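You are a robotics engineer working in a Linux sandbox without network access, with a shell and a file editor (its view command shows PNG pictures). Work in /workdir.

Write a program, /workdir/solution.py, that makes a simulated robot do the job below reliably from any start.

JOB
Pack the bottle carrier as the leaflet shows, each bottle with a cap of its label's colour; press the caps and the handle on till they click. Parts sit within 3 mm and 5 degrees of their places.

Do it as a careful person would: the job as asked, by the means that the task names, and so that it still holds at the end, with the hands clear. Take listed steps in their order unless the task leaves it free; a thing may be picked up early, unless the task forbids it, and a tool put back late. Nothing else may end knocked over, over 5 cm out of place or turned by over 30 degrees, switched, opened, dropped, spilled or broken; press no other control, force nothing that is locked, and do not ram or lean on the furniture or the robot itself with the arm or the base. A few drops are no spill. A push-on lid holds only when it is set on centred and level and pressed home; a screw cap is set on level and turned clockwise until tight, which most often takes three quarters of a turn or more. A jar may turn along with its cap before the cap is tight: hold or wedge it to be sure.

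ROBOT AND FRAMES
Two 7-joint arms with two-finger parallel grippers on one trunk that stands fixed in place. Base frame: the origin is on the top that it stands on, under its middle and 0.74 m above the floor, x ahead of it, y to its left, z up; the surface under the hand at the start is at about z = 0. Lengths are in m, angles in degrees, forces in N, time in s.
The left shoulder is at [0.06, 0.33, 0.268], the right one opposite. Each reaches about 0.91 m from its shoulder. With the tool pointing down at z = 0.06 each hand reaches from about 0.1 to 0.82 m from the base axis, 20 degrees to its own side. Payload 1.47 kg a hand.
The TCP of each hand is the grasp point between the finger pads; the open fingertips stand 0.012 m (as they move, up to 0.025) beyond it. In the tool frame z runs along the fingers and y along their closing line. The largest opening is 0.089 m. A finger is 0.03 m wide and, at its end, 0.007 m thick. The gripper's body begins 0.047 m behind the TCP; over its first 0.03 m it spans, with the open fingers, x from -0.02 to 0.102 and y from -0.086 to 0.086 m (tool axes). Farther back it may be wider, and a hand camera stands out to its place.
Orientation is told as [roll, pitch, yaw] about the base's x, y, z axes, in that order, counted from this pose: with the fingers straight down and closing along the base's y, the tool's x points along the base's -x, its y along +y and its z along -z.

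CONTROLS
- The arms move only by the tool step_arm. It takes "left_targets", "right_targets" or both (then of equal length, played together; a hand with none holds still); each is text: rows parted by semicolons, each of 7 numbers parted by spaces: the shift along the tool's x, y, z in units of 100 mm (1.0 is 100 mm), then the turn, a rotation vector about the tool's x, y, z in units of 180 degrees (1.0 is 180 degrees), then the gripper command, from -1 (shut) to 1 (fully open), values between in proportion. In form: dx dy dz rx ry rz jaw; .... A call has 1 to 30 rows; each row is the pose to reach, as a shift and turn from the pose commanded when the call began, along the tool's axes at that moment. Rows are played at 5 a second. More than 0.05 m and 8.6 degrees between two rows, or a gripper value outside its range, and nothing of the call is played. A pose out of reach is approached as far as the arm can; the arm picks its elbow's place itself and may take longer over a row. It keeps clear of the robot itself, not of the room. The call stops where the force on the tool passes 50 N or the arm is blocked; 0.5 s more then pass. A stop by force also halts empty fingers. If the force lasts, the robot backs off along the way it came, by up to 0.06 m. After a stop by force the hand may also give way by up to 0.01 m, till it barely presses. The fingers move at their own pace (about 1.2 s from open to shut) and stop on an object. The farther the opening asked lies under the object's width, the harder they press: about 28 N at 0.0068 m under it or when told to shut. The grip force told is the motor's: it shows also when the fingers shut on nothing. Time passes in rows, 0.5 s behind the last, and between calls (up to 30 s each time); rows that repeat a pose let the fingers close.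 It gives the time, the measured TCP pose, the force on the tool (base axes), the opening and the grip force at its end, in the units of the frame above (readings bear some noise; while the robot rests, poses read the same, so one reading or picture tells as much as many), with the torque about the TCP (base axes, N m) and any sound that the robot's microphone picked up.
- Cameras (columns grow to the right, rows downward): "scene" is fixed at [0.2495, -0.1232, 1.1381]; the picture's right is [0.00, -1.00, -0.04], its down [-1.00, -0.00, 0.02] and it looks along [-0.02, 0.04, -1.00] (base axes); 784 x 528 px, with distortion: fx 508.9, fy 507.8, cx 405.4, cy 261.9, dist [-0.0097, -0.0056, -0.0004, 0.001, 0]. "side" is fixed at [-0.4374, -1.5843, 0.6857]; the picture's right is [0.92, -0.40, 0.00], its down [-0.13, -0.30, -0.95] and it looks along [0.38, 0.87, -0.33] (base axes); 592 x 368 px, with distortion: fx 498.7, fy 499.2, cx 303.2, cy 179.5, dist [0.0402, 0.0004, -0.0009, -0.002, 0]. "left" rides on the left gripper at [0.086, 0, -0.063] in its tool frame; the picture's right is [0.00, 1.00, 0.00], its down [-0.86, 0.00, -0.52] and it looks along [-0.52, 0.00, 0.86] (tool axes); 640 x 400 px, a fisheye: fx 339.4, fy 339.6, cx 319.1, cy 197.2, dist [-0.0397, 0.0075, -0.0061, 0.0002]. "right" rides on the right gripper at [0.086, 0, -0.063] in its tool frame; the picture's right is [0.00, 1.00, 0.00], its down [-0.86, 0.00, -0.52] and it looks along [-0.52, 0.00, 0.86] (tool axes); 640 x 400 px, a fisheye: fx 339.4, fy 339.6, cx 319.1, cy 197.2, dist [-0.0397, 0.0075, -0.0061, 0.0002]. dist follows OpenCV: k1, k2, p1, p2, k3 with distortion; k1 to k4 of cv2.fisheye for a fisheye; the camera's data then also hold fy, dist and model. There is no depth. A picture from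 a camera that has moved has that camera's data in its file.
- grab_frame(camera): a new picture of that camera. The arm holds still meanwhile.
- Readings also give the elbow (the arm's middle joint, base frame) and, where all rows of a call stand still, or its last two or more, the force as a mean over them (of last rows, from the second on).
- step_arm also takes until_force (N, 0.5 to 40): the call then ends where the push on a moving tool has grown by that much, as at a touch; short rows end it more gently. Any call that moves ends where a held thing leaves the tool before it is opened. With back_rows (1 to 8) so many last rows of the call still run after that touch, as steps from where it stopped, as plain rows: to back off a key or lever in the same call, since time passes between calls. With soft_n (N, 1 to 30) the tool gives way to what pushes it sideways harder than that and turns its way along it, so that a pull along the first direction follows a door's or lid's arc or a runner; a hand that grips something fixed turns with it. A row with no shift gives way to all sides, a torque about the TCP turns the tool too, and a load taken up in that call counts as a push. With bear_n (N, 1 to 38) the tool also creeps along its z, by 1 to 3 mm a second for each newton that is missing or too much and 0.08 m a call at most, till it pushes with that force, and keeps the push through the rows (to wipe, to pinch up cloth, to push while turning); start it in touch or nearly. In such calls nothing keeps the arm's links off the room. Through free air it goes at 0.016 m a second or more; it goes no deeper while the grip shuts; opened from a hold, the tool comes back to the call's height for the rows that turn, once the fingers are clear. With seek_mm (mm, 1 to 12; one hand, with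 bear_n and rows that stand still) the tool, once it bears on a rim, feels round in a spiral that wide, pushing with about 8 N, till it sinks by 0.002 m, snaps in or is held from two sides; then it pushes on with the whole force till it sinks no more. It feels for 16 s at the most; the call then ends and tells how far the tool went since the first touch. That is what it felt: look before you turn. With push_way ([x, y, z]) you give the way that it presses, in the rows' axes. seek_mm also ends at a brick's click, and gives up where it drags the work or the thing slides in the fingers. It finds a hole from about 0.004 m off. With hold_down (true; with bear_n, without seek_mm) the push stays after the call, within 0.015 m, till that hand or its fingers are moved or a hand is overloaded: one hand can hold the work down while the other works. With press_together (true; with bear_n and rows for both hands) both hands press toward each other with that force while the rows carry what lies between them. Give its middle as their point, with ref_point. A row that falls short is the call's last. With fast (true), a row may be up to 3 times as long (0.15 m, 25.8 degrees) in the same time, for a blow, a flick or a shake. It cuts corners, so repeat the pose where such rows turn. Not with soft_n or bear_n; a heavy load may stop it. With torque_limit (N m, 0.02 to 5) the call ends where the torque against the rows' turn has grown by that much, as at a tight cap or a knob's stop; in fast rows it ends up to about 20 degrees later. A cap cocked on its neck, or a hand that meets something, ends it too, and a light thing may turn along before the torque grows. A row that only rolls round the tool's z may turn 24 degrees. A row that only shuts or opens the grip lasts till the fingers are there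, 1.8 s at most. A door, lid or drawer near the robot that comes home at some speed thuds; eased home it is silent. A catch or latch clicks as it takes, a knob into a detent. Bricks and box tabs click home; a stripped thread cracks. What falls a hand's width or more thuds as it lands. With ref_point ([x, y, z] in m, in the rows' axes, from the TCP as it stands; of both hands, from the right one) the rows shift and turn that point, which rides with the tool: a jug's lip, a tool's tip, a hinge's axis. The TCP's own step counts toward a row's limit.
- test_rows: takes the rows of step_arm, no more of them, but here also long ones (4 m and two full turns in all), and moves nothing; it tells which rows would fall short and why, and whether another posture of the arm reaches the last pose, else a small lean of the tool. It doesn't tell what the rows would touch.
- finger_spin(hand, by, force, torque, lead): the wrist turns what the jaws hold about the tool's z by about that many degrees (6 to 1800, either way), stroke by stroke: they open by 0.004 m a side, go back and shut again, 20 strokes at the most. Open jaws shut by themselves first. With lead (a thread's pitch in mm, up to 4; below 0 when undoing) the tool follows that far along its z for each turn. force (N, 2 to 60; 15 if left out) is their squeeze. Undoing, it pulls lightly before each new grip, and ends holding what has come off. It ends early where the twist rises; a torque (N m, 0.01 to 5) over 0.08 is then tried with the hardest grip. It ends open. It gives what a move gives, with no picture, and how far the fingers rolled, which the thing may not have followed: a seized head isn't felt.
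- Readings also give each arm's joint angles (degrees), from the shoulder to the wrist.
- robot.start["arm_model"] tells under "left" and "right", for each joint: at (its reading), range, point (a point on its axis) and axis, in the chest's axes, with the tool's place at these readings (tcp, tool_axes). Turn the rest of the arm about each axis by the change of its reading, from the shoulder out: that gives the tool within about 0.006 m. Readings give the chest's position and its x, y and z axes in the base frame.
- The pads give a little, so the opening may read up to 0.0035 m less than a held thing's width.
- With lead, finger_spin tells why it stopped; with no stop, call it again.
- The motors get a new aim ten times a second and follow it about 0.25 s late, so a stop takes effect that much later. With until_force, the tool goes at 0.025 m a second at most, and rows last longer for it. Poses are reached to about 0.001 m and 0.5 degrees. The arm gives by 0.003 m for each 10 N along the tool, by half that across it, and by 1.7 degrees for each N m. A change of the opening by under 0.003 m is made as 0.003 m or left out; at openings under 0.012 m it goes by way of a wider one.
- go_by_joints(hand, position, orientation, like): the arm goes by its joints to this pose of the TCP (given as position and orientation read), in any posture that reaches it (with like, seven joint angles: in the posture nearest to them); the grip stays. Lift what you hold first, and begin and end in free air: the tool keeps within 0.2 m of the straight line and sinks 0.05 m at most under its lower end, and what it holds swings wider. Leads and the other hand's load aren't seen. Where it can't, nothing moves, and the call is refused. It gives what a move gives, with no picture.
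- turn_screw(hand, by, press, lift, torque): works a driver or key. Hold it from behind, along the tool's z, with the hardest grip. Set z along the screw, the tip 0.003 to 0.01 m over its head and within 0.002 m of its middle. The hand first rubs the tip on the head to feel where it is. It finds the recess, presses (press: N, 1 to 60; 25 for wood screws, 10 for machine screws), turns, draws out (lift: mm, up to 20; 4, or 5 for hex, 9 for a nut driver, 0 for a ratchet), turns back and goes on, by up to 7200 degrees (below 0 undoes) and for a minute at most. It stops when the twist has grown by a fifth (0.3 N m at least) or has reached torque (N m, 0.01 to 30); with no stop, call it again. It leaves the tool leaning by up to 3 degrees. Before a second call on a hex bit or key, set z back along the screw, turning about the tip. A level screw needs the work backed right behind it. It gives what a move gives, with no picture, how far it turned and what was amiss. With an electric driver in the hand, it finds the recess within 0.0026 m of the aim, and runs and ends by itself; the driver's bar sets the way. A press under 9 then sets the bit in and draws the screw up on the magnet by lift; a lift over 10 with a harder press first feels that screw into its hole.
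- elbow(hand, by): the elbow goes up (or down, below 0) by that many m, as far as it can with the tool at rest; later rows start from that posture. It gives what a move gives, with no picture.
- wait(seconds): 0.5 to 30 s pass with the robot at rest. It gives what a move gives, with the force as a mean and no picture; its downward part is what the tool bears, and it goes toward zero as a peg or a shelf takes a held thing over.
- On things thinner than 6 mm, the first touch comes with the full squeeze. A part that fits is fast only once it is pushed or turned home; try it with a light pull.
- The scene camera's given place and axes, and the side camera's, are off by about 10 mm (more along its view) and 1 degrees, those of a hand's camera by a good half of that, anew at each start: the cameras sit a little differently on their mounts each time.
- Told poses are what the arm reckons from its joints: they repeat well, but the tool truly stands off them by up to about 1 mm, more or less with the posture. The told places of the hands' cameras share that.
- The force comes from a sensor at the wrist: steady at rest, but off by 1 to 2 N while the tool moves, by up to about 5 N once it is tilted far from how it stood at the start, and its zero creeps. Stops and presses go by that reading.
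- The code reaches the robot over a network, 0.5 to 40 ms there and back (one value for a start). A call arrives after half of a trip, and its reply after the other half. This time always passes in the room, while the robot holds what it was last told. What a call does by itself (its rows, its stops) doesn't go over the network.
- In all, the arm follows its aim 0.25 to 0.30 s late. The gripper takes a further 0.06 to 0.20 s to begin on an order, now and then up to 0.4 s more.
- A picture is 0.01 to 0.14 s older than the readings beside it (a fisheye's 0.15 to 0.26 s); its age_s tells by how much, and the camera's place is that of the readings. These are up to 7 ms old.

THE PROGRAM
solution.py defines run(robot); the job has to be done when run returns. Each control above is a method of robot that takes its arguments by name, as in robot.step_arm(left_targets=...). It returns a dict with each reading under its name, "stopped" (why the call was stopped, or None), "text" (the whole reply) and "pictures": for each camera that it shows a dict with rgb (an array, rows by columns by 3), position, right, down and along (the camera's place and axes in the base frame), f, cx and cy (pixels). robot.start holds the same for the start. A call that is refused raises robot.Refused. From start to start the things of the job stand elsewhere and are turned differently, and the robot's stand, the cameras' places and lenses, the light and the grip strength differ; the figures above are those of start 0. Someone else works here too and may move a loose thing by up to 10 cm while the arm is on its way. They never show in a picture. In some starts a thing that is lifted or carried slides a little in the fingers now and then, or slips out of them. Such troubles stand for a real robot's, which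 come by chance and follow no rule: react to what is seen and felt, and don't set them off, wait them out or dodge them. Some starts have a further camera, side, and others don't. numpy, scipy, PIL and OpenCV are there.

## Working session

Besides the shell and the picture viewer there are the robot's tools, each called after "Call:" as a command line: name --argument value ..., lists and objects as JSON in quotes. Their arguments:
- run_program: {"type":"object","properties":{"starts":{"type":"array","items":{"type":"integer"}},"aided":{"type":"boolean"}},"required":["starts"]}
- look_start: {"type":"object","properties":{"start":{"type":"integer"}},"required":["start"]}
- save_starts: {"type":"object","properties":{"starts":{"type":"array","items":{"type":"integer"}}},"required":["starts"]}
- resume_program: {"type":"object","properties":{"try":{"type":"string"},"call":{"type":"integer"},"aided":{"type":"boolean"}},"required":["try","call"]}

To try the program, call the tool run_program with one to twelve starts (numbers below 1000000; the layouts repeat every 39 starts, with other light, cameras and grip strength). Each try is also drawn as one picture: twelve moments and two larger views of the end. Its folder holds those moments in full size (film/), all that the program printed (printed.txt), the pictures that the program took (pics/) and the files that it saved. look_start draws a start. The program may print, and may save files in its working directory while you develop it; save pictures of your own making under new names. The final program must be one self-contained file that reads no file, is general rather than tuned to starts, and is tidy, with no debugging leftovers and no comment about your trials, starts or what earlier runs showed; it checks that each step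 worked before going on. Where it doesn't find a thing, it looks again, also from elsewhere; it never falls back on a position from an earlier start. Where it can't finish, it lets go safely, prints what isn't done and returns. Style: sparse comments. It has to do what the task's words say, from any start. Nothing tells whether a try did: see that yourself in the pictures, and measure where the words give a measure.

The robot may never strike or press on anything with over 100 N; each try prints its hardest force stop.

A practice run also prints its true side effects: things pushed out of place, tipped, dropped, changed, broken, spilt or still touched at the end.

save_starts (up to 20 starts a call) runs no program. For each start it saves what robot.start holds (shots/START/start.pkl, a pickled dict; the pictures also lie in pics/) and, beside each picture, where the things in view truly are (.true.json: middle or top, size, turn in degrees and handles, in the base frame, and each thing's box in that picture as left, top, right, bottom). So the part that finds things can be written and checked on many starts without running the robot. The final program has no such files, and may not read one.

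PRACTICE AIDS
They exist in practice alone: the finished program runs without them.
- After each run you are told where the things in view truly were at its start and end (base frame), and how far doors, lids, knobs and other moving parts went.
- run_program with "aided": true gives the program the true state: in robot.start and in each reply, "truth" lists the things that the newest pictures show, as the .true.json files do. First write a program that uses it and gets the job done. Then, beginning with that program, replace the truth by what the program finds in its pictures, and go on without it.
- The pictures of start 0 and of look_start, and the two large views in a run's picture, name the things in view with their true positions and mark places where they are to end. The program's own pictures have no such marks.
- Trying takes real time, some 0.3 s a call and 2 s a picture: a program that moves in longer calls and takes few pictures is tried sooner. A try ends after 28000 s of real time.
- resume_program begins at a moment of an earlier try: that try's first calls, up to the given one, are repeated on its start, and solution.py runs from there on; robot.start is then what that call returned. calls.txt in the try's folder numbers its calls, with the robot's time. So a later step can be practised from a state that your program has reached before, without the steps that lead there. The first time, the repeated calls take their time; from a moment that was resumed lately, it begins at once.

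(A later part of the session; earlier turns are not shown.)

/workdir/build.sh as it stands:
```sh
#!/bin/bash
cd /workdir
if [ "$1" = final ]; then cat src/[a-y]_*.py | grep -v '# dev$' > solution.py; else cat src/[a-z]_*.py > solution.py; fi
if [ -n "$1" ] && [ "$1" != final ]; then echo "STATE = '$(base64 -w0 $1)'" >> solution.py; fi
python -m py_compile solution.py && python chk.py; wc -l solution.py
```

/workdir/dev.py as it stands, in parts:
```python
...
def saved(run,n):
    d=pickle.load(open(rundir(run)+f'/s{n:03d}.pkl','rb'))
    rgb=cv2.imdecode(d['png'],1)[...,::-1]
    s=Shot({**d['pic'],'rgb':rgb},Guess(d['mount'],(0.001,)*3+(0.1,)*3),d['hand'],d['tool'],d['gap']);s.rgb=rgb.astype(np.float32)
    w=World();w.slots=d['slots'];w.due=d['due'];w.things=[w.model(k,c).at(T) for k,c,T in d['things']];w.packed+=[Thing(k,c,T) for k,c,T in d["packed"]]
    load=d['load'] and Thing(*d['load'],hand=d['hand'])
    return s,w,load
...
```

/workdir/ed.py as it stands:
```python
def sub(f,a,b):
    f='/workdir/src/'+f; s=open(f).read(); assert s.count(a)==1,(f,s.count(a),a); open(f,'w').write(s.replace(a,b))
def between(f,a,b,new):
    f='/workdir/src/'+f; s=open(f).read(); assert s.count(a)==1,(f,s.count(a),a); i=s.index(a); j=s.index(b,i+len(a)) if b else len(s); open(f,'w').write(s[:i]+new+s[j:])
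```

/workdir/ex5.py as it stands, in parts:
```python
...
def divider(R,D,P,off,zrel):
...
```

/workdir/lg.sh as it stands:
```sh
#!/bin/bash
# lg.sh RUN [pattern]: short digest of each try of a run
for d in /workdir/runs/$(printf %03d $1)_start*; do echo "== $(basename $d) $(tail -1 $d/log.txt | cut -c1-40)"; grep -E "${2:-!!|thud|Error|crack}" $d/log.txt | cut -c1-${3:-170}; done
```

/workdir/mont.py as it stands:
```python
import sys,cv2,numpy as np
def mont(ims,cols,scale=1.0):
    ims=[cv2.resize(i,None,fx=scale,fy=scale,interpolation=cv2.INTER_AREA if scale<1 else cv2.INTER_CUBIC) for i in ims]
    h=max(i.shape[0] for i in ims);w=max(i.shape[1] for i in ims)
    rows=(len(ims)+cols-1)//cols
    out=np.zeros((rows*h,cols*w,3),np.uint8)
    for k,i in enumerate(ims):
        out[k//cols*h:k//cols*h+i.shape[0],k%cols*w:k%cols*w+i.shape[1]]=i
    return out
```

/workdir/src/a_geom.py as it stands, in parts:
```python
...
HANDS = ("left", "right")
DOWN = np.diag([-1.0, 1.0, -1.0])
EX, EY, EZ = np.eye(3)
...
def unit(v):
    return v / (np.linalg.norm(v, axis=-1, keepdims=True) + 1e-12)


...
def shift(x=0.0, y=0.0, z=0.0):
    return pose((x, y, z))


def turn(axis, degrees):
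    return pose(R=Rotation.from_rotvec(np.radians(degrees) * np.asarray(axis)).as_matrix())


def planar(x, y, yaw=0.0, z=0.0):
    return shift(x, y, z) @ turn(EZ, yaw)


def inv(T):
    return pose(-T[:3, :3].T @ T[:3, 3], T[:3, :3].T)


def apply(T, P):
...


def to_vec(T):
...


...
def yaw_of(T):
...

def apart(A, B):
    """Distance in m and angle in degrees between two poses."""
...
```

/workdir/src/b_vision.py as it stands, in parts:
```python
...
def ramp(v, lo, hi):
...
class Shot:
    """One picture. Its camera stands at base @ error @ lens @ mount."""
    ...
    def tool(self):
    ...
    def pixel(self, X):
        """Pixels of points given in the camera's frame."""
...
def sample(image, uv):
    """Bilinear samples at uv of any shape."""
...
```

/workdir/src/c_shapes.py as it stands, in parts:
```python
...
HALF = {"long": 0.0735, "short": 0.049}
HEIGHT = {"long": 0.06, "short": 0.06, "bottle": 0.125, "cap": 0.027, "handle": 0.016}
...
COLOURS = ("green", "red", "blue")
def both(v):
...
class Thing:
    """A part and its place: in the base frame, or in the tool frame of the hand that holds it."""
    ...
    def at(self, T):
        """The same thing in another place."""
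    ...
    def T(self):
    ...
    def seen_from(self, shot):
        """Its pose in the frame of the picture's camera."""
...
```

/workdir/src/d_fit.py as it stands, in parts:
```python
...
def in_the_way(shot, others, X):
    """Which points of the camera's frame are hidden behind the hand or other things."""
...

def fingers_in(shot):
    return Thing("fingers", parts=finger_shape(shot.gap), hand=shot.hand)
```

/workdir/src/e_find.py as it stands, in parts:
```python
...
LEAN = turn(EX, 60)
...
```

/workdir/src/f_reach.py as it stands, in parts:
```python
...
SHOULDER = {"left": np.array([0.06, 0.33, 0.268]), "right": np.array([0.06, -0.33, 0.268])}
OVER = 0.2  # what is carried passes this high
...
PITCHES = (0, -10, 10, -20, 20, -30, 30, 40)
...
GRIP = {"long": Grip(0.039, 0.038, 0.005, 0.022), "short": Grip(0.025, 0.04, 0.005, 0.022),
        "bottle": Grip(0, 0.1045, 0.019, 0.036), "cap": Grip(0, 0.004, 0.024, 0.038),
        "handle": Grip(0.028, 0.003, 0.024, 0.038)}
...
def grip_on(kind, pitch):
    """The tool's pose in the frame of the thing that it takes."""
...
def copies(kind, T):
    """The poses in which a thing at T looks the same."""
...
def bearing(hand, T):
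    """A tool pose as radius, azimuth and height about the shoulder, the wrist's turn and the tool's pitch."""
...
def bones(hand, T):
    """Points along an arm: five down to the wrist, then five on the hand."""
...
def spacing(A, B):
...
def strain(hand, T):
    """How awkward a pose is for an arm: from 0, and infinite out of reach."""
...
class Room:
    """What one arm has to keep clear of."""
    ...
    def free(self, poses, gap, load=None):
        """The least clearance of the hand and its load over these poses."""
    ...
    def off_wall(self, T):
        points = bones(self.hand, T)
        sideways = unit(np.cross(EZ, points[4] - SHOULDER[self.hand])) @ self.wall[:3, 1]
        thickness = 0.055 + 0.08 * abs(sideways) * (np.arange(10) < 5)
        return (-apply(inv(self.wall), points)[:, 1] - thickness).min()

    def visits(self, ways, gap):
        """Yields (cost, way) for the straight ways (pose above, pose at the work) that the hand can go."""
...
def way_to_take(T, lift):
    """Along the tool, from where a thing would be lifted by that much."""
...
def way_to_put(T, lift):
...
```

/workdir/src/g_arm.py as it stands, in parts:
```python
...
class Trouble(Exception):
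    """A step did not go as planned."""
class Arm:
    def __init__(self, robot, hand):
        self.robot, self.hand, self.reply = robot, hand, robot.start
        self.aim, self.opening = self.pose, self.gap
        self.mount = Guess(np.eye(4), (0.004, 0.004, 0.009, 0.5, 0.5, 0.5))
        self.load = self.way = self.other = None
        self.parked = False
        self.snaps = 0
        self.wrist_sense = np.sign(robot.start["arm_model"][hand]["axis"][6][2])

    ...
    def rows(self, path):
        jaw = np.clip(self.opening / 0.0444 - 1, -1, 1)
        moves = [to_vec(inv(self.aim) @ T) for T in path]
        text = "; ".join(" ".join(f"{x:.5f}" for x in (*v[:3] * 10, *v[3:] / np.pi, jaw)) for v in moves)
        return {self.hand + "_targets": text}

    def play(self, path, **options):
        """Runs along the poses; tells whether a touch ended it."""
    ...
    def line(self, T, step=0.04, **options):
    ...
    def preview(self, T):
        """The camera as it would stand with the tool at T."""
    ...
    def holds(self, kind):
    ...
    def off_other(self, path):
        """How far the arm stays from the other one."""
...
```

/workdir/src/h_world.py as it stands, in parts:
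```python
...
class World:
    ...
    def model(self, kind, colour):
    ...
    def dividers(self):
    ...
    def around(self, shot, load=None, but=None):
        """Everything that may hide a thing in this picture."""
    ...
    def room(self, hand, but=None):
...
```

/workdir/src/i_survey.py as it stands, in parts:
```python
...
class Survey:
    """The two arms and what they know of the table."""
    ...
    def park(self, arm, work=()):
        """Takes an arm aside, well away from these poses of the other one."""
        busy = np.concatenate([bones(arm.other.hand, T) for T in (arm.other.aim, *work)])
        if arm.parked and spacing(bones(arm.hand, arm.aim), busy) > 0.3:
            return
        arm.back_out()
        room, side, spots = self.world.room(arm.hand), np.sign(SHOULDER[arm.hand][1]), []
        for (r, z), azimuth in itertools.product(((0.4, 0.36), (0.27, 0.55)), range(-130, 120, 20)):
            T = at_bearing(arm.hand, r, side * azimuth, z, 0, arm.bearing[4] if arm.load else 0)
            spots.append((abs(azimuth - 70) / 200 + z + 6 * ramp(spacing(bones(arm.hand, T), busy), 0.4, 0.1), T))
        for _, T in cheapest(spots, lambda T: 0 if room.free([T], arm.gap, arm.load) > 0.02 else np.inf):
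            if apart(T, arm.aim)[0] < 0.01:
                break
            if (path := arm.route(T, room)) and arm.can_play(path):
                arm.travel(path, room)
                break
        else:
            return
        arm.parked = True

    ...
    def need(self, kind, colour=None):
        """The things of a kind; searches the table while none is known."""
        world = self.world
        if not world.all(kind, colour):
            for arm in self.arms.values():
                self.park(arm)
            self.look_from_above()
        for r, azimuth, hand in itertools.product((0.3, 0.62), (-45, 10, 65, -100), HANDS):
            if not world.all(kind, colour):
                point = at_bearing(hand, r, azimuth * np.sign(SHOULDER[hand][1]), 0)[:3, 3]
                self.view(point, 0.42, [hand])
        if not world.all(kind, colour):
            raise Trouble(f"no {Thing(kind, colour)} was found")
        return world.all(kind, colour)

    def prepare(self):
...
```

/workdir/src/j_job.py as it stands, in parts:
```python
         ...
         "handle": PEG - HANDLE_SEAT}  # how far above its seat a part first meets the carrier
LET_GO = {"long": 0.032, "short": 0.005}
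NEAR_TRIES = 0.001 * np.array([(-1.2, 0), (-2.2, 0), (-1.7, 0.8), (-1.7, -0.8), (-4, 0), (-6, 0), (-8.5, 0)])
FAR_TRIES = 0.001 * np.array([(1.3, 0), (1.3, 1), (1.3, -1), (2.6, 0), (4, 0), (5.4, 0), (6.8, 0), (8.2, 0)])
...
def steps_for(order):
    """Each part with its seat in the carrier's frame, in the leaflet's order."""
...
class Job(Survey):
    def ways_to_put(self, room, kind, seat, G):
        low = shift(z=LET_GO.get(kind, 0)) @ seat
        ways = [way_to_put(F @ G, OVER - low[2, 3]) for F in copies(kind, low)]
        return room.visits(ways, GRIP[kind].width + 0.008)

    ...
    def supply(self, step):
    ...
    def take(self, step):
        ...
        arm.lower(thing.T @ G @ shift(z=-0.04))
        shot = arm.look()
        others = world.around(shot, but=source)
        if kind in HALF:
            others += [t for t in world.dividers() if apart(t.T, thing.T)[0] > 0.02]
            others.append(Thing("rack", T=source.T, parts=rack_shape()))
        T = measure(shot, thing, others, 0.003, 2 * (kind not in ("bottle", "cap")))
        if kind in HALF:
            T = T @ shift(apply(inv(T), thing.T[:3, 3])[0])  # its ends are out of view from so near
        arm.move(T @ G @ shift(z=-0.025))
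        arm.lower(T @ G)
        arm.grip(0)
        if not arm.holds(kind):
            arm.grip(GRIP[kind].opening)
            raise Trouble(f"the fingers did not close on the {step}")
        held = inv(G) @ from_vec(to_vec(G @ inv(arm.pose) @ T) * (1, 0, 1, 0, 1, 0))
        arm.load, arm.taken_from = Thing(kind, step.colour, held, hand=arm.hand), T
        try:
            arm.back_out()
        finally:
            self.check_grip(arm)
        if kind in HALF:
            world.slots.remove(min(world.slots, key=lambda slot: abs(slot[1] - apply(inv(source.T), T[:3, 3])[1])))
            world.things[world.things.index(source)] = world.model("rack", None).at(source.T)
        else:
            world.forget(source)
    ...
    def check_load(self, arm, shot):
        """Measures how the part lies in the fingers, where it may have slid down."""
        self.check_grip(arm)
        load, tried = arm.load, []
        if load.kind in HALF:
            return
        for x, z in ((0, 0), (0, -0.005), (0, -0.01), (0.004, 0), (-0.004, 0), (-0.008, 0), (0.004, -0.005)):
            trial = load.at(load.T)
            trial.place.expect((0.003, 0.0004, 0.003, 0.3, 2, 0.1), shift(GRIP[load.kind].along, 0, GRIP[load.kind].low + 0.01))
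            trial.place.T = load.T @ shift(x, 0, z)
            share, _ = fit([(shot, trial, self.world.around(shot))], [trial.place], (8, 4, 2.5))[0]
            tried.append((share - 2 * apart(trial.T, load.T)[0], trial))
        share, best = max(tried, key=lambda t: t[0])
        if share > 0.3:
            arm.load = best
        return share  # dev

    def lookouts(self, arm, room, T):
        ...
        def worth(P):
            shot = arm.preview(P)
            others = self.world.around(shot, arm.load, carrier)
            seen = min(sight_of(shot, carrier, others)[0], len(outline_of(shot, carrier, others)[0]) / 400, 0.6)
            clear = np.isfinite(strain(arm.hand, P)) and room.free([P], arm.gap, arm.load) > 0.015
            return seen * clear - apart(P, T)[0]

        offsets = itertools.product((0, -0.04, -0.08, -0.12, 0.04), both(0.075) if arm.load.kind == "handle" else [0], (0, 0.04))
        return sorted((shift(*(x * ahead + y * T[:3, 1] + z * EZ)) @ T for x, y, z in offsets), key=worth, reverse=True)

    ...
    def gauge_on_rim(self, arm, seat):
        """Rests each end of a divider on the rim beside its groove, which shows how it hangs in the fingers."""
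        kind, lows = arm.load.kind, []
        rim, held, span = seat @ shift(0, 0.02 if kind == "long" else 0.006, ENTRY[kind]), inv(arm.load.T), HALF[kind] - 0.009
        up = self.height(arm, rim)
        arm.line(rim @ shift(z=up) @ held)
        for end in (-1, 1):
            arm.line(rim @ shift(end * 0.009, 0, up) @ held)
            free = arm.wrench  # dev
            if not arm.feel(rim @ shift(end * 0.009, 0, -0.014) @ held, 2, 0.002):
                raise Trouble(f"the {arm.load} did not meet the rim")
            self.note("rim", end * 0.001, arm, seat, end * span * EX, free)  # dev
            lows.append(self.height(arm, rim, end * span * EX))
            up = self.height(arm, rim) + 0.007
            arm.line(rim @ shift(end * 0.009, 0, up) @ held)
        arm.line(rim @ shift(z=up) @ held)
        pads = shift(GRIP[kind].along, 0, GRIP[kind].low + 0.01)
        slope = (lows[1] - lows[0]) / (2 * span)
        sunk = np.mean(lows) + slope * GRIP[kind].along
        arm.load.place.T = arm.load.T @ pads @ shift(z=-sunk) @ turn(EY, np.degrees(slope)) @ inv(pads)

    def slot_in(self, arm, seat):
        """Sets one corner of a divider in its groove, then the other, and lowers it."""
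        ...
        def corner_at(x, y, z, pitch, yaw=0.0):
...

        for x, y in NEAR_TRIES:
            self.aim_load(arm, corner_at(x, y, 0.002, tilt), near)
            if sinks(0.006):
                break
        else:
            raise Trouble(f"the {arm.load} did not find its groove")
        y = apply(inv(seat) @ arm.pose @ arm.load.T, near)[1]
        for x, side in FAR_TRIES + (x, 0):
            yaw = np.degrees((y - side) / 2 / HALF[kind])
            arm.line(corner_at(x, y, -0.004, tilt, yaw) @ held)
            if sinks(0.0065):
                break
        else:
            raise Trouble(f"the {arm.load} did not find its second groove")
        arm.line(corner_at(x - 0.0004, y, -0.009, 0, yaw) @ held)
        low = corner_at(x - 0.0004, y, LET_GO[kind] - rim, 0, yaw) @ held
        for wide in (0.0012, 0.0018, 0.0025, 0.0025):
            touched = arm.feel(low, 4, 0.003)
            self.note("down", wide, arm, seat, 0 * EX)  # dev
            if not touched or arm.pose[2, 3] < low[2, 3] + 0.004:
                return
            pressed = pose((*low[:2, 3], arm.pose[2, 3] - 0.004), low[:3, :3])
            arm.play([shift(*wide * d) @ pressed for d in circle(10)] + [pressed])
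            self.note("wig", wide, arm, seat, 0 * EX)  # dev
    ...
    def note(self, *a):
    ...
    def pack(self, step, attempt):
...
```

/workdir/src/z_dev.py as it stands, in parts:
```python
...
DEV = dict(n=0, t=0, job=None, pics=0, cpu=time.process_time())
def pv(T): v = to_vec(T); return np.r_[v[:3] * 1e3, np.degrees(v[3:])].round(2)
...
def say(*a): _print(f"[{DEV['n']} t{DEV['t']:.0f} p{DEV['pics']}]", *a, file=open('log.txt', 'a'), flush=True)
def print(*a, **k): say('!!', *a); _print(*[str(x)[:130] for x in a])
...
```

View /workdir/v/a.png

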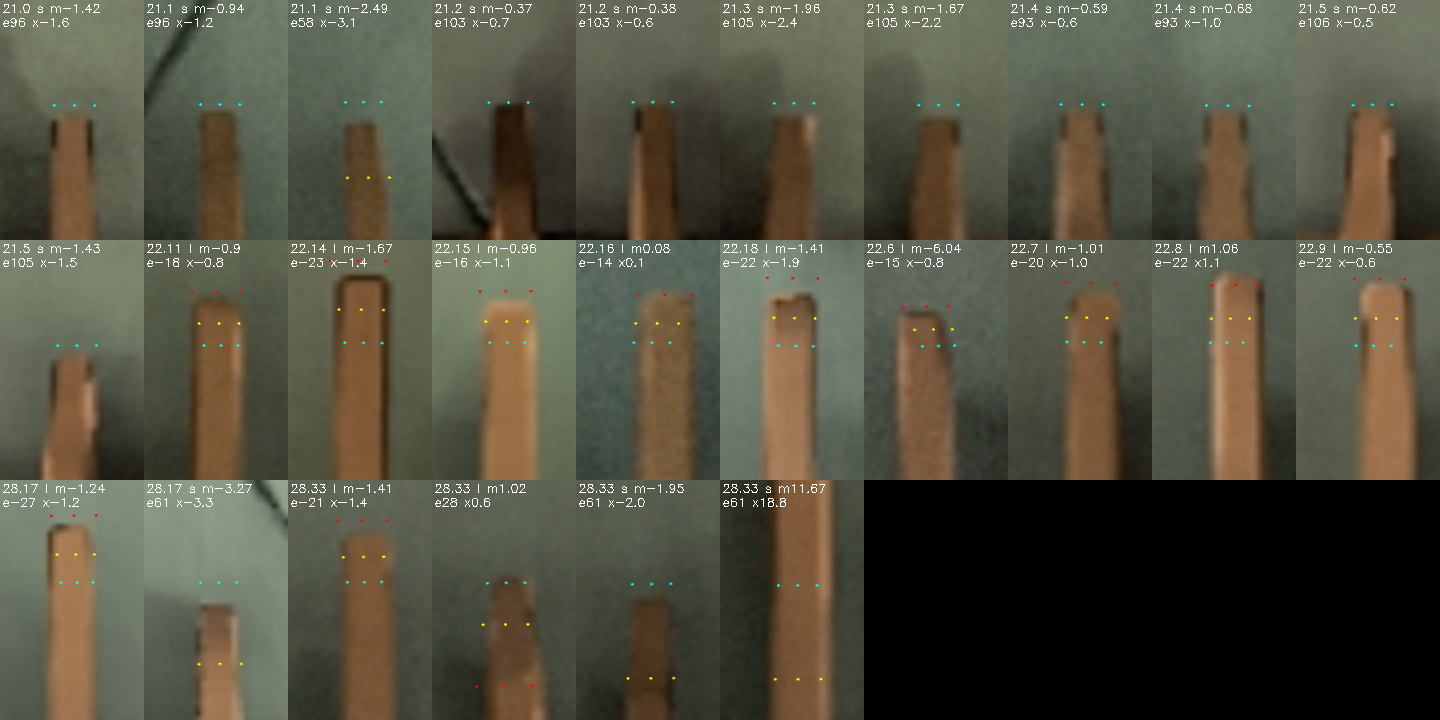

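```bash
cd /workdir && python - <<'E'
from ed import *
sub('d_fit.py','''def fingers_in(shot):''','''def end_line(shot, divider, x):
    """Points of the camera's frame, that far beyond the corner of a divider's near end that stands out in the picture."""
    C, half = divider.seen_from(shot), HALF[divider.kind]
    return apply(C, np.outer(half + x, EX) + EZ * HEIGHT[divider.kind] * (inv(C)[0, 3] < half))


def sight_end(shot, divider, others):
    """The camera and the divider's near end, in the frame that the divider is told in; None unless it shows clearly."""
    X = end_line(shot, divider, np.arange(-0.025, 0.03, 0.0001))
    uv = shot.pixel(X + np.outer((-0.001, 0, 0.001), divider.seen_from(shot)[:3, 1])[:, None])
    colour = sample(shot.image, uv).mean(0) + 0.05
    tone = np.log(colour[:, 0] / colour[:, 1])
    level = np.convolve(tone, np.ones(20) / 20, "valid")
    inner, outer = level[:-40], level[40:]
    k = (np.minimum(inner, 0.4) - 2 * np.abs(outer)).argmax()
    if inner[k] < 0.2 or abs(outer[k]) > 0.12 or in_the_way(shot, others, 9 * X[k + 10:k + 50]).any():
        return None
    end = X[k + (tone[k:k + 60] > (inner[k] + outer[k]) / 2).sum()]
    return apply(divider.T @ inv(divider.seen_from(shot)), [0 * EZ, end])


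def by_end(divider, sighting):
    """The divider's pose, moved lengthwise so that its near end lies on the line of sight."""
    if sighting is None:
        return divider.T
    (eye, end), half = apply(inv(divider.T), sighting), HALF[divider.kind]
    z = HEIGHT[divider.kind] * (eye[0] < half)
    return divider.T @ shift(eye[0] + (end - eye)[0] * (z - eye[2]) / (end - eye)[2] - half)


def fingers_in(shot):''')
sub('j_job.py','''            T = T @ shift(apply(inv(T), thing.T[:3, 3])[0])  # its ends are out of view from so near
''','''            T = by_end(thing.at(T), sight_end(shot, thing.at(T), others))
''')
sub('j_job.py','''        arm.load, arm.taken_from = Thing(kind, step.colour, held, hand=arm.hand), T
''','''        arm.load, arm.sighting = Thing(kind, step.colour, held, hand=arm.hand), None
''')
sub('j_job.py','''        if load.kind in HALF:
            return
''','''        if load.kind in HALF:
            if (sighting := sight_end(shot, load, self.world.around(shot))) is not None:
                self.note("end", apply(inv(load.T), by_end(load, sighting)[:3, 3])[0], arm)  # dev
                arm.sighting, load.place.T = sighting, by_end(load, sighting)
            return
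''')
sub('j_job.py','''@ turn(EY, np.degrees(slope)) @ inv(pads)
''','''@ turn(EY, np.degrees(slope)) @ inv(pads)
        arm.load.place.T = by_end(arm.load, arm.sighting)
''')
sub('j_job.py','''            return seen * clear - apart(P, T)[0]

        offsets = itertools.product((0, -0.04, -0.08, -0.12, 0.04), both(0.075) if arm.load.kind == "handle" else [0], (0, 0.04))
''','''            if arm.load.kind in HALF:
                behind = 9 * end_line(shot, arm.load, np.linspace(-0.012, 0.012, 9))
                seen -= 0.25 * in_the_way(shot, self.world.around(shot)[1:], behind).any()
            return seen * clear - apart(P, T)[0]

        aside = {"handle": both(0.075), "long": both(0.075), "short": (0, *both(0.1))}.get(arm.load.kind, [0])
        offsets = itertools.product((0, -0.04, -0.08, -0.12, 0.04), aside, (0, 0.04))
''')
sub('j_job.py','''        for x, side in FAR_TRIES + (x, 0):
''','''        for misses, (x, side) in enumerate(FAR_TRIES + (x, 0)):
''')
sub('j_job.py','''        arm.line(corner_at(x - 0.0004, y, -0.009, 0, yaw) @ held)
''','''        free = arm.wrench
        arm.line(corner_at(x - 0.0004, y, -0.009, 0, yaw) @ held)
        self.note("level", 0, arm, seat, -near, free)  # dev
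        if misses and (arm.wrench - free)[3:] @ seat[:3, 1] > 0.17:
            raise Trouble(f"the {arm.load} turned in the fingers")
''')
sub('g_arm.py','self.load = self.way = self.other = None','self.load = self.sighting = self.way = self.other = None')
sub('g_arm.py','''        moves = [to_vec(inv(self.aim) @ T) for T in path]
''','''        moves = [to_vec(inv(self.aim) @ T) for T in path]
        for last, v in zip(moves, moves[1:]):
            if np.linalg.norm(v[3:] - last[3:]) > np.pi:  # past half a turn, keep turning the same way
                v[3:] -= 2 * np.pi * unit(v[3:])
''')
sub('f_reach.py','''        thickness = 0.055 + 0.08 * abs(sideways) * (np.arange(10) < 5)
''','''        thickness = 0.055 + abs(sideways) * np.r_[0.05, 0.085, 0.11, 0.11, 0.07, np.zeros(5)]
''')
sub('i_survey.py','''            spots.append((abs(azimuth - 70) / 200 + z + 6 * ramp(spacing(bones(arm.hand, T), busy), 0.4, 0.1), T))
''','''            crowded = ramp(spacing(bones(arm.hand, T), busy), 0.4, 0.1) + ramp(room.off_wall(T), 0.08, -0.02)
            spots.append((abs(azimuth - 70) / 200 + z + 6 * crowded, T))
''')
sub('j_job.py','LET_GO = {"long": 0.032','LET_GO = {"long": 0.036')
sub('j_job.py','''            else:
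                return
        for arm in self.arms.values():
            self.park(arm)''','''            else:
                if self.skip(step): continue  # dev
                return
        for arm in self.arms.values():
            self.park(arm)''')
open('/workdir/src/z_dev.py','a').write('''def skip(self, step):
    if any(a.load for a in self.arms.values()): return False
    DEV['skipped'] = DEV.get('skipped', 0) + 1
    return DEV['skipped'] < 4
Job.skip = skip
_cg = Job.check_grip
def check_grip(self, arm):
    if not arm.holds(arm.load.kind): say('LOST', str(arm.load), pv(arm.pose @ arm.load.T)[:3], arm.gap, arm.reply['stopped'])
    _cg(self, arm)
Job.check_grip = check_grip
''')
E
./build.sh | tail -1; cat > t32.py <<'E'
from dev import *
import re,os
for d in sorted(glob.glob('runs/02[128]_start*')):
    f=d+'/log.txt' if os.path.exists(d+'/log.txt') else d+'/printed.txt'
    run=f"{int(d[5:8])}.{d.split('start')[1]}"
    for m in re.finditer(r'p(\d+)\] measure (long|short) divider \[ *(\S+)',open(f).read()):
        if (run.startswith('21') and m[2]=='long'): continue
        s,w,load=saved(run,int(m[1]))
        t=min([t for t in w.dividers() if t.kind==m[2]],key=lambda t:abs(apply(inv(s.tool),t.T[:3,3])[1]))
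        t=t.at(max(copies(t.kind,t.T),key=lambda T:T[:3,0]@s.tool[:3,0]))
        e=sight_end(s,t,[fingers_in(s)]); o=None if e is None else pv(inv(t.T)@by_end(t,e))[0]
        try:
            s,w,load=saved(run,int(m[1])+1); e=sight_end(s,load,w.around(s)); l=None if e is None else pv(inv(load.T)@by_end(load,e))[0]
        except Exception as x: l='-'
        print(run,m[2][0],m[3],o,l,end=' | ')
E
python t32.py
```

```text
1823 solution.py
21.0 s -1.42 -1.5 None | 21.1 s -0.94 -1.1 None | 21.1 s -2.49 -3.0 None | 21.2 s -0.37 -0.5 None | 21.2 s -0.38 -0.4 None | 21.3 s -1.96 -2.1 -0.6 | 21.3 s -1.67 -2.1 -0.7 | 21.4 s -0.59 -0.4 -0.9 | 21.4 s -0.68 -0.8 None | 21.5 s -0.62 -0.3 -1.1 | 21.5 s -1.43 -1.4 -0.7 | 22.11 l -0.9 -0.5 None | 22.14 l -1.67 -1.4 None | 22.15 l -0.96 -1.0 None | 22.16 l 0.08 0.3 None | 22.18 l -1.41 -1.5 None | 22.6 l -6.04 -0.7 None | 22.7 l -1.01 -0.9 None | 22.8 l 1.06 1.2 None | 22.9 l -0.55 -0.4 None | 28.17 l -1.24 -1.1 None | 28.17 s -3.27 -3.3 None | 28.33 l -1.41 -1.1 - | 28.33 l 1.02 0.8 None | 28.33 s -1.95 -1.9 - | 28.33 s 11.67 27.5 None | 
```

Call:
run_program --starts '[10]'

```text
start 10: the program ran to its end; ended at 267 s after 191 calls; force stops 0; side effects: bc oil0 is still touched; picture: runs/029_start10/film.png
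truly, at the start (base frame, m): wooden bottle carrier middle [0.575, -0.057, 0.089], turned -75.0 degrees; long divider middle [0.756, 0.134, 0.038], turned -25.0 degrees; short divider middle [0.723, 0.061, 0.038], turned -25.0 degrees; short divider middle [0.74, 0.098, 0.038], turned -25.0 degrees; oil bottle middle [0.334, -0.205, 0.063], turned -29.0 degrees; oil bottle middle [0.27, 0.171, 0.063], turned -80.0 degrees; vinegar bottle middle [0.136, -0.01, 0.063], turned 97.0 degrees; vinegar bottle middle [0.528, -0.205, 0.063], turned -7.0 degrees; must bottle middle [0.453, 0.152, 0.063], turned 166.0 degrees; must bottle middle [0.432, 0.081, 0.063], turned 140.0 degrees; green bottle cap middle [0.842, 0.209, 0.014], turned 139.0 degrees; green bottle cap middle [0.415, 0.002, 0.014], turned 128.0 degrees; red bottle cap middle [0.699, 0.004, 0.014], turned 140.0 degrees; red bottle cap middle [0.792, -0.17, 0.014], turned -43.0 degrees; blue bottle cap middle [0.721, -0.059, 0.014], turned 112.0 degrees; blue bottle cap middle [0.73, -0.151, 0.014], turned 29.0 degrees
truly, at the end (base frame, m): wooden bottle carrier middle [0.573, -0.057, 0.089], turned -74.0 degrees; long divider middle [0.573, -0.056, 0.038], turned -75.0 degrees; short divider middle [0.567, -0.033, 0.038], turned 16.0 degrees; short divider middle [0.739, 0.097, 0.038], turned -25.0 degrees; oil bottle middle [0.334, -0.205, 0.263], turned -29.0 degrees; oil bottle middle [0.27, 0.171, 0.063], turned -80.0 degrees; vinegar bottle middle [0.136, -0.01, 0.063], turned 97.0 degrees; vinegar bottle middle [0.528, -0.205, 0.063], turned -7.0 degrees; must bottle middle [0.453, 0.152, 0.063], turned 166.0 degrees; must bottle middle [0.432, 0.081, 0.063], turned 140.0 degrees; green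 bottle cap middle [0.842, 0.209, 0.014], turned 139.0 degrees; green bottle cap middle [0.415, 0.002, 0.014], turned 128.0 degrees; red bottle cap middle [0.699, 0.004, 0.014], turned 140.0 degrees; red bottle cap middle [0.792, -0.17, 0.014], turned -43.0 degrees; blue bottle cap middle [0.721, -0.059, 0.014], turned 112.0 degrees; blue bottle cap middle [0.73, -0.151, 0.014], turned 29.0 degrees
short divider: no hand can take the short divider
short divider: no hand can take the short divider
short divider: no hand can take the short divider
short divider: no hand can take the short divider
short divider: no hand can take the short divider
green bottle: the green bottle cannot be brought to its seat
green bottle: the green bottle cannot be brought to its seat
green bottle: the green bottle cannot be brought to its seat
green bottle: the green bottle cannot be brought to its seat
green bottle: the green bottle cannot be brought to its seat
```

```bash
cd /workdir; ./lg.sh 29 '!!|thud|Error|test_rows|LOST| end |level|height' 130
```

```text
== 029_start10 [191 t267 p25] end cpu 23
[99 t126 p18]    end 0.2
[116 t146 p19]    level 0.0 at [-0.47 -0.61 55.61] rot [-0.02  0.23 -0.1 ] F [ 0.15  0.17 -0.6 ] M [-0.04 -0.04  0.03]
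[126 t164 p19]    height 3.4
[150 t202 p22]    end 1.7
[168 t224 p23]    level 0.0 at [-0.17 -1.39 55.28] rot [-0.02  0.16  0.57] F [ 0.33 -0.3   0.1 ] M [ 0.05  0.02 -0.03]
[177 t247 p23]    height 3.0
[177 t247 p23] !! short divider: no hand can take the short divider
[177 t247 p23] !! short divider: no hand can take the short divider
[177 t247 p23] !! short divider: no hand can take the short divider
[177 t247 p23] !! short divider: no hand can take the short divider
[177 t247 p23] !! short divider: no hand can take the short divider
[191 t267 p25] !! green bottle: the green bottle cannot be brought to its seat
[191 t267 p25] !! green bottle: the green bottle cannot be brought to its seat
[191 t267 p25] !! green bottle: the green bottle cannot be brought to its seat
[191 t267 p25] !! green bottle: the green bottle cannot be brought to its seat
[191 t267 p25] !! green bottle: the green bottle cannot be brought to its seat
[191 t267 p25] end cpu 23
```

```bash
cd /workdir && cat > mock.py <<'E'
from dev import *
import dev, types
LAY=pickle.load(open('/workdir/lay.pkl','rb'))
class Refused(Exception): pass
def mock_job(k, verbose=False, jitter=None):
    st=pickle.load(open(f'/workdir/shots/{k}/start.pkl','rb'))
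    rb=types.SimpleNamespace(start=st,Refused=Refused)
    j=Job(rb); w=j.world; j.order=COLOURS; j.stats=dict(rows=0,parks=0,wall=9,apart=9)
    for kind,c,T in LAY[k]:
        if jitter is not None and kind=='carrier': T=shift(*jitter)@T
        t=w.model(kind,c).at(T); t.merit=1; w.things.append(t)
        if kind=='leaflet':
            wall=T@inv(LEAN)@shift(y=0.22); ahead=-apply(inv(wall),list(SHOULDER.values()))[:,1].max(); w.wall=wall@shift(y=max(0,0.16-ahead))
    for a in j.arms.values(): a.shot=Shot(st['pictures'][a.hand],a.mount,a.hand,a.pose,a.gap); a.job=j; a.reply=dict(a.reply)
    return j
def play(self,path,**o):
    self.parked=False; j=self.job; j.stats['rows']+=len(path)+3; b=self.bearing[3]
    for T in path:
        n=bearing(self.hand,T)[3]; b=n+360*round((b-n)/360)
    j.stats['apart']=min(j.stats['apart'],self.off_other(path)); j.stats['wall']=min(j.stats['wall'],min(Room.off_wall(types.SimpleNamespace(hand=self.hand,wall=j.world.wall),T) for T in path))
    T=self.aim=path[-1]; r=self.reply; h=self.hand
    r[h+'_position']=T[:3,3]; r[h+'_orientation']=Rotation.from_matrix(T[:3,:3]@DOWN).as_euler('xyz',degrees=True)
    r[h+'_joint angles']=[0]*6+[b*self.wrist_sense]; r[h+'_elbow']=bones(h,T)[1]; r[h+'_finger_gap']=self.opening or (GRIP[self.want].width if getattr(self,'want',None) else 0)
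    return False
Arm.play=play
Arm.call=lambda self,c,**k: dict(self.reply,text='')
def look(self): self.job.checked+=self.job.world.things; return self.preview(self.aim)
Arm.look=look
Survey.look=lambda self,arm: arm.look()
Survey.look_from_above=lambda self: None
World.follow=lambda *a: True
dev.measure=lambda shot,thing,*a: thing.T
dev.sight_end=lambda *a: None
dev.seat_camera=lambda s: None
dev.fit=lambda *a: None
Job.check_load=lambda *a: None
Job.slot_in=lambda self,arm,seat: arm.line(shift(z=LET_GO[arm.load.kind])@seat@inv(arm.load.T))
Job.push_in=lambda self,arm,seat,n: arm.line(seat@inv(arm.load.T))
_take=Job.take
def take(self,step):
    for a in self.arms.values(): a.want=step.kind
    r=_take(self,step); self.log.append(f"{r.hand[0]}{bearing(r.hand,r.aim)[4]:.0f}"); return r
Job.take=take
_lg=Job.let_go
def let_go(self,arm):
    _lg(self,arm)
    for a in self.arms.values(): a.want=None
Job.let_go=let_go
def one(k,jitter=None):
    j=mock_job(k,jitter=jitter); j.log=[]; t0=time.time(); msg='ok'
    try:
        j.prepare()
        for step in steps_for(COLOURS):
            msg=str(step); j.pack(step,0)
        for a in j.arms.values(): j.park(a)
        msg='ok'
    except Trouble as t: msg='FAIL '+msg+': '+str(t)
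    return j,f"{k:2d} {msg} rows {j.stats['rows']} wall {j.stats['wall']:.3f} apart {j.stats['apart']:.2f} {time.time()-t0:.0f}s "+' '.join(j.log)
def two(k): return one(k)[1]
if __name__=='__main__':
    from multiprocessing import Pool
    ks=[int(a) for a in sys.argv[1:]] or range(39)
    for r in Pool(2).imap(two,ks): print(r,flush=True)
E
nproc; OMP_NUM_THREADS=1 timeout 570 python mock.py 10 17 33 0 2>&1 | tail
```

```text
2
10 FAIL long divider: no rack was found rows 749 wall 0.017 apart 0.17 2s 
17 FAIL long divider: no rack was found rows 542 wall 0.016 apart 0.20 2s 
33 FAIL long divider: no rack was found rows 820 wall 0.016 apart 0.17 24s 
 0 FAIL long divider: no rack was found rows 1268 wall 0.015 apart 0.22 2s 
```

```bash
cd /workdir && python - <<'E'
from dev import *
LAY=pickle.load(open('/workdir/lay.pkl','rb'))
print([(k,c,(T[:3,3]*1e3).round().tolist(),round(yaw_of(T))) for k,c,T in LAY[10] if k not in('bottle','cap')])
print([ (k,[x for x in ('long','short','handle','leaflet','carrier') if not any(t[0]==x for t in LAY[k])], len(LAY[k])) for k in LAY if len(LAY[k])!=18])
E
python - <<'E'
s=open('/workdir/mock.py').read()
s=s.replace('''        t=w.model(kind,c)''','''        if kind=='short': continue
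        if kind=='long':
            sh=[U for q,_,U in LAY[k] if q=='short'][0]; T=planar(*T[:2,3],yaw_of(T))
            if apply(inv(T),sh[:3,3])[1]>0: T=T@turn(EZ,180)
            kind,T='rack',T@shift(y=-0.04)
        t=w.model(kind,c)''')
open('/workdir/mock.py','w').write(s)
E
OMP_NUM_THREADS=1 timeout 570 python mock.py 10 17 33 0 2>&1 | tail
```

```text
[('carrier', None, [575.0, -57.0, 0.0], -75), ('long', None, [756.0, 134.0, 8.0], -25), ('short', None, [723.0, 61.0, 8.0], -25), ('short', None, [740.0, 98.0, 8.0], -25), ('leaflet', None, [554.0, 233.0, 0.0], -4), ('handle', None, [129.0, 133.0, -0.0], 35)]
[]
10 FAIL short divider: no hand can take the short divider rows 691 wall 0.017 apart 0.17 3s l30 r-30
17 ok rows 2280 wall 0.022 apart 0.20 23s r30 r0 r0 r0 r-20 r0 r-20 r0 r0 r0 r10 r0 r0 r0 r0 r0
33 FAIL long divider: the fingertips cannot get there rows 245 wall -0.024 apart 0.41 21s l30
 0 ok rows 2686 wall 0.015 apart 0.17 29s r30 r0 r0 r0 r0 l0 l-20 l0 r0 r0 r-10 r-20 r-30 r0 r-30 r0
```

```bash
cd /workdir && cat > t33.py <<'E'
from mock import *
import dev
k=int(sys.argv[1])
j,m=one(k); print(m)
w=j.world
for a in j.arms.values(): print(a.hand,a.bearing,a.parked)
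step=steps_for(COLOURS)[len(w.packed)]
seat=w.one('carrier').T@step.T
for h in HANDS:
    room=w.room(h)
    for p in PITCHES:
        G=grip_on(step.kind,p); out=f'{h} {p:3d} put'
        low=shift(z=LET_GO.get(step.kind,0))@seat
        for F in copies(step.kind,low)[::1 if step.kind in HALF or step.kind=='handle' else 6]:
            way=way_to_put(F@G,OVER-low[2,3]); out+=f" [{strain(h,way[0]):.1f} {strain(h,way[1]):.1f} {room.free([way[1]],0.013)*1e3:.0f} w{room.off_wall(way[1])*1e3:.0f}]"
        t=j.supply(step)[0]; out+=' take'
        for F in copies(step.kind,t.T)[::1 if step.kind in HALF or step.kind=='handle' else 6]:
            way=way_to_take(F@G,OVER-t.T[2,3]); out+=f" [{strain(h,way[0]):.1f} {strain(h,way[1]):.1f} {w.room(h,t).free([way[1]],0.022)*1e3:.0f} w{room.off_wall(way[1])*1e3:.0f}]"
        print(out)
E
OMP_NUM_THREADS=1 python t33.py 10
```

```text
10 FAIL short divider: no hand can take the short divider rows 691 wall 0.017 apart 0.17 3s l30 r-30
left [  0.27 -90.     0.55   0.     0.  ] True
right [  0.6   29.94   0.24 -14.94  30.  ] False
left   0 put [inf 0.5 4 w135] [1.4 0.5 4 w137] take [inf inf 23 w97] [inf inf 23 w92]
left -10 put [inf 1.4 4 w133] [0.7 0.5 4 w140] take [inf inf 26 w98] [inf inf 26 w86]
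left  10 put [1.0 0.1 -2 w137] [inf 0.9 -2 w135] take [1.2 1.0 23 w93] [inf inf 23 w97]
left -20 put [inf inf 5 w129] [0.5 0.5 5 w144] take [inf inf 28 w98] [inf inf 28 w79]
left  20 put [0.2 0.1 -2 w141] [inf 1.8 -2 w133] take [0.0 0.0 24 w89] [inf inf 24 w97]
left -30 put [inf inf 3 w123] [0.5 0.5 3 w150] take [inf inf 28 w99] [inf inf 28 w73]
left  30 put [0.1 0.1 -2 w146] [inf inf -2 w130] take [0.0 0.0 24 w84] [inf inf 24 w98]
left  40 put [0.1 0.1 -2 w152] [inf inf -2 w125] take [0.0 0.0 24 w81] [inf inf 24 w99]
right   0 put [0.0 0.0 4 w443] [inf inf 4 w467] take [inf inf 23 w289] [inf inf 23 w249]
right -10 put [1.0 0.0 4 w434] [inf inf 4 w483] take [inf inf 26 w302] [inf inf 26 w245]
right  10 put [0.0 0.0 -2 w448] [inf inf -2 w451] take [inf inf 23 w278] [inf inf 23 w254]
right -20 put [inf 0.9 5 w418] [inf inf 5 w489] take [inf inf 28 w302] [inf inf 28 w242]
right  20 put [0.0 0.0 -2 w453] [inf inf -2 w435] take [inf inf 24 w268] [inf inf 24 w261]
right -30 put [inf inf 3 w403] [inf inf 3 w488] take [inf inf 28 w301] [inf inf 28 w239]
right  30 put [0.0 0.0 -2 w459] [inf inf -2 w420] take [inf inf 24 w258] [inf inf 24 w268]
right  40 put [0.0 0.0 -2 w466] [inf inf -2 w407] take [1.5 inf 24 w244] [inf inf 24 w275]
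```

```bash
cd /workdir && python - <<'E'
from ed import *
sub('j_job.py','return room.visits(ways, GRIP[kind].width + 0.008)','return room.visits(ways, GRIP[kind].width + 0.008 * (kind not in HALF))')
E
OMP_NUM_THREADS=1 timeout 578 python mock.py 2>&1 | cut -c1-150
```

```text
 0 ok rows 2686 wall 0.015 apart 0.17 32s r30 r0 r0 r0 r0 l0 l-20 l0 r0 r0 r-10 r-20 r-30 r0 r-30 r0
 1 ok rows 2858 wall 0.027 apart 0.18 36s l30 r0 r0 r10 l0 l0 l0 l0 l0 l-10 l-30 l0 r0 r0 r0 r-0
 2 ok rows 2566 wall 0.031 apart 0.19 30s r10 r-20 r0 r-10 r-10 r0 r0 r0 r0 r-10 r-20 r0 r0 r0 r0 r-10
 3 ok rows 2537 wall 0.032 apart 0.23 23s r30 l0 l0 l0 l0 l0 l0 l0 l-10 l0 l-20 l0 l0 l0 l0 l0
 4 ok rows 2656 wall 0.020 apart 0.22 32s l30 r0 r0 r0 r0 r0 l0 l0 l-20 r0 r-20 r0 r0 r0 r-20 r-0
 5 ok rows 2461 wall 0.065 apart 0.20 32s l30 l0 l0 l0 l0 l0 l0 l0 l-10 l0 l0 l0 l10 l-10 l-20 l-0
 6 ok rows 2510 wall 0.046 apart 0.19 33s r30 r0 r0 r10 l0 l0 l-10 l0 l0 l0 l0 l0 l0 l0 r0 l0
 7 ok rows 2587 wall 0.054 apart 0.19 34s r30 r0 r0 l-10 l-10 l0 l0 l0 l-10 l0 l0 r0 r0 r0 r0 l-0
 8 ok rows 2496 wall 0.054 apart 0.20 33s r30 r0 r0 r0 l0 l-10 l-10 l0 l0 l0 l0 r0 r-30 r0 r-30 l0
 9 ok rows 2542 wall 0.061 apart 0.19 32s r30 r10 r0 l0 l-10 l0 l0 l0 l0 l0 l10 l0 r-30 r0 r0 r0
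10 FAIL green bottle: the green bottle cannot be brought to its seat rows 841 wall 0.017 apart 0.17 5s l30 l20 l20 r0
11 ok rows 2644 wall 0.024 apart 0.18 34s r30 r0 r0 r0 l-10 l0 l0 l0 l-10 l0 r0 r0 r-20 r0 r0 l-0
12 ok rows 2679 wall 0.088 apart 0.18 34s l30 l-10 l-20 l0 l0 l-10 l-20 l0 l0 l0 l-20 l-10 l-10 l0 l0 l-0
13 ok rows 2713 wall 0.048 apart 0.19 35s l30 r0 r0 r0 r0 r0 r0 l0 l-20 l0 l0 l0 r-30 r-10 l20 l-0
14 ok rows 2698 wall 0.029 apart 0.18 33s r30 r0 r0 r0 l0 l0 l0 l0 l0 r0 l-30 r0 r-20 r-10 r-30 r10
15 ok rows 2694 wall 0.034 apart 0.18 31s r30 r0 r0 r0 r-10 r0 r0 r0 r0 r0 r-10 r-30 l-10 r0 r0 r-0
16 FAIL handle: no hand can take the handle rows 2404 wall 0.030 apart 0.19 30s r30 l0 l0 l0 l0 l0 l0 l0 l-10 l0 l-10 l0 l-20 l0 l0
17 ok rows 2280 wall 0.022 apart 0.20 24s r30 r0 r0 r0 r-20 r0 r-20 r0 r0 r0 r10 r0 r0 r0 r0 r0
18 ok rows 2650 wall 0.039 apart 0.19 31s r30 r0 r0 r0 r0 r0 r0 l0 l0 l0 r-20 r0 r-30 r0 r0 l-0
19 ok rows 2556 wall 0.026 apart 0.18 34s r30 r0 r0 r0 r0 l0 l0 l0 l-20 l0 l0 r0 r10 r0 l10 l-0
20 ok rows 2899 wall 0.049 apart 0.19 33s r30 r0 r-20 r0 r0 r0 l0 l0 r-10 r0 r20 r0 r-10 r-10 r-30 r0
21 ok rows 2770 wall 0.028 apart 0.17 34s r30 r0 r0 r0 r0 r0 r0 r-10 l0 l0 l-10 r0 r0 l10 r-20 l0
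22 ok rows 2714 wall 0.035 apart 0.18 33s r30 r0 r-20 r0 r0 r0 r0 r10 r-10 r0 r-30 r0 r-20 r0 r-20 l0
23 ok rows 2600 wall 0.047 apart 0.19 31s r30 r0 l0 l0 l0 l0 l0 l0 l0 l0 l0 l0 r0 r0 r-30 l-10
24 ok rows 2554 wall 0.017 apart 0.19 33s r30 r0 r0 l0 l-20 l0 l0 l0 l0 l0 l0 l0 l-30 l0 r0 l0
25 ok rows 2596 wall 0.023 apart 0.18 32s r30 r0 l0 l0 l0 l0 l0 l0 l-20 l0 l-20 l0 l0 l0 r-30 l-0
26 ok rows 2722 wall 0.028 apart 0.19 31s r30 r-10 r-20 r0 r-10 r-10 r-20 r0 r0 r0 r-10 r-10 r-10 r-10 r-10 r-0
27 ok rows 2635 wall 0.015 apart 0.21 31s l30 r0 r0 r0 l0 r0 l-10 l0 l0 l0 l-30 l0 r0 r0 r0 r0
28 ok rows 2751 wall 0.024 apart 0.19 34s r30 r0 l0 l0 l0 l0 l-20 l0 l0 r0 l-30 r0 r-10 r0 l0 l0
29 ok rows 2579 wall 0.057 apart 0.26 32s r30 r0 r0 r0 l-10 l0 l0 l0 l0 l0 r0 r-20 r-30 r0 r-10 l0
30 ok rows 2627 wall 0.074 apart 0.18 33s r30 r0 r0 r0 l0 l0 r0 l0 l0 l0 r0 l0 l0 l0 l0 l0
31 ok rows 2593 wall 0.059 apart 0.18 34s l30 l0 l0 l0 l-10 l0 l-20 l0 l0 r0 l-10 l0 l-20 l0 l-10 l-0
32 ok rows 2676 wall 0.018 apart 0.18 31s r30 l0 r0 l0 l0 l0 l0 l0 l0 r0 l40 l0 l0 l0 l0 l-0
33 FAIL long divider: the fingertips cannot get there rows 245 wall -0.024 apart 0.41 22s l30
34 ok rows 2710 wall 0.044 apart 0.18 31s r30 r0 r0 r0 l0 l0 l0 l0 l-10 r0 l-20 l0 l20 l0 r0 r-0
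35 ok rows 2594 wall 0.058 apart 0.19 33s r30 r0 r0 l0 l0 l0 l-10 l0 l0 l0 l0 l0 l-10 l0 r-10 r0
```

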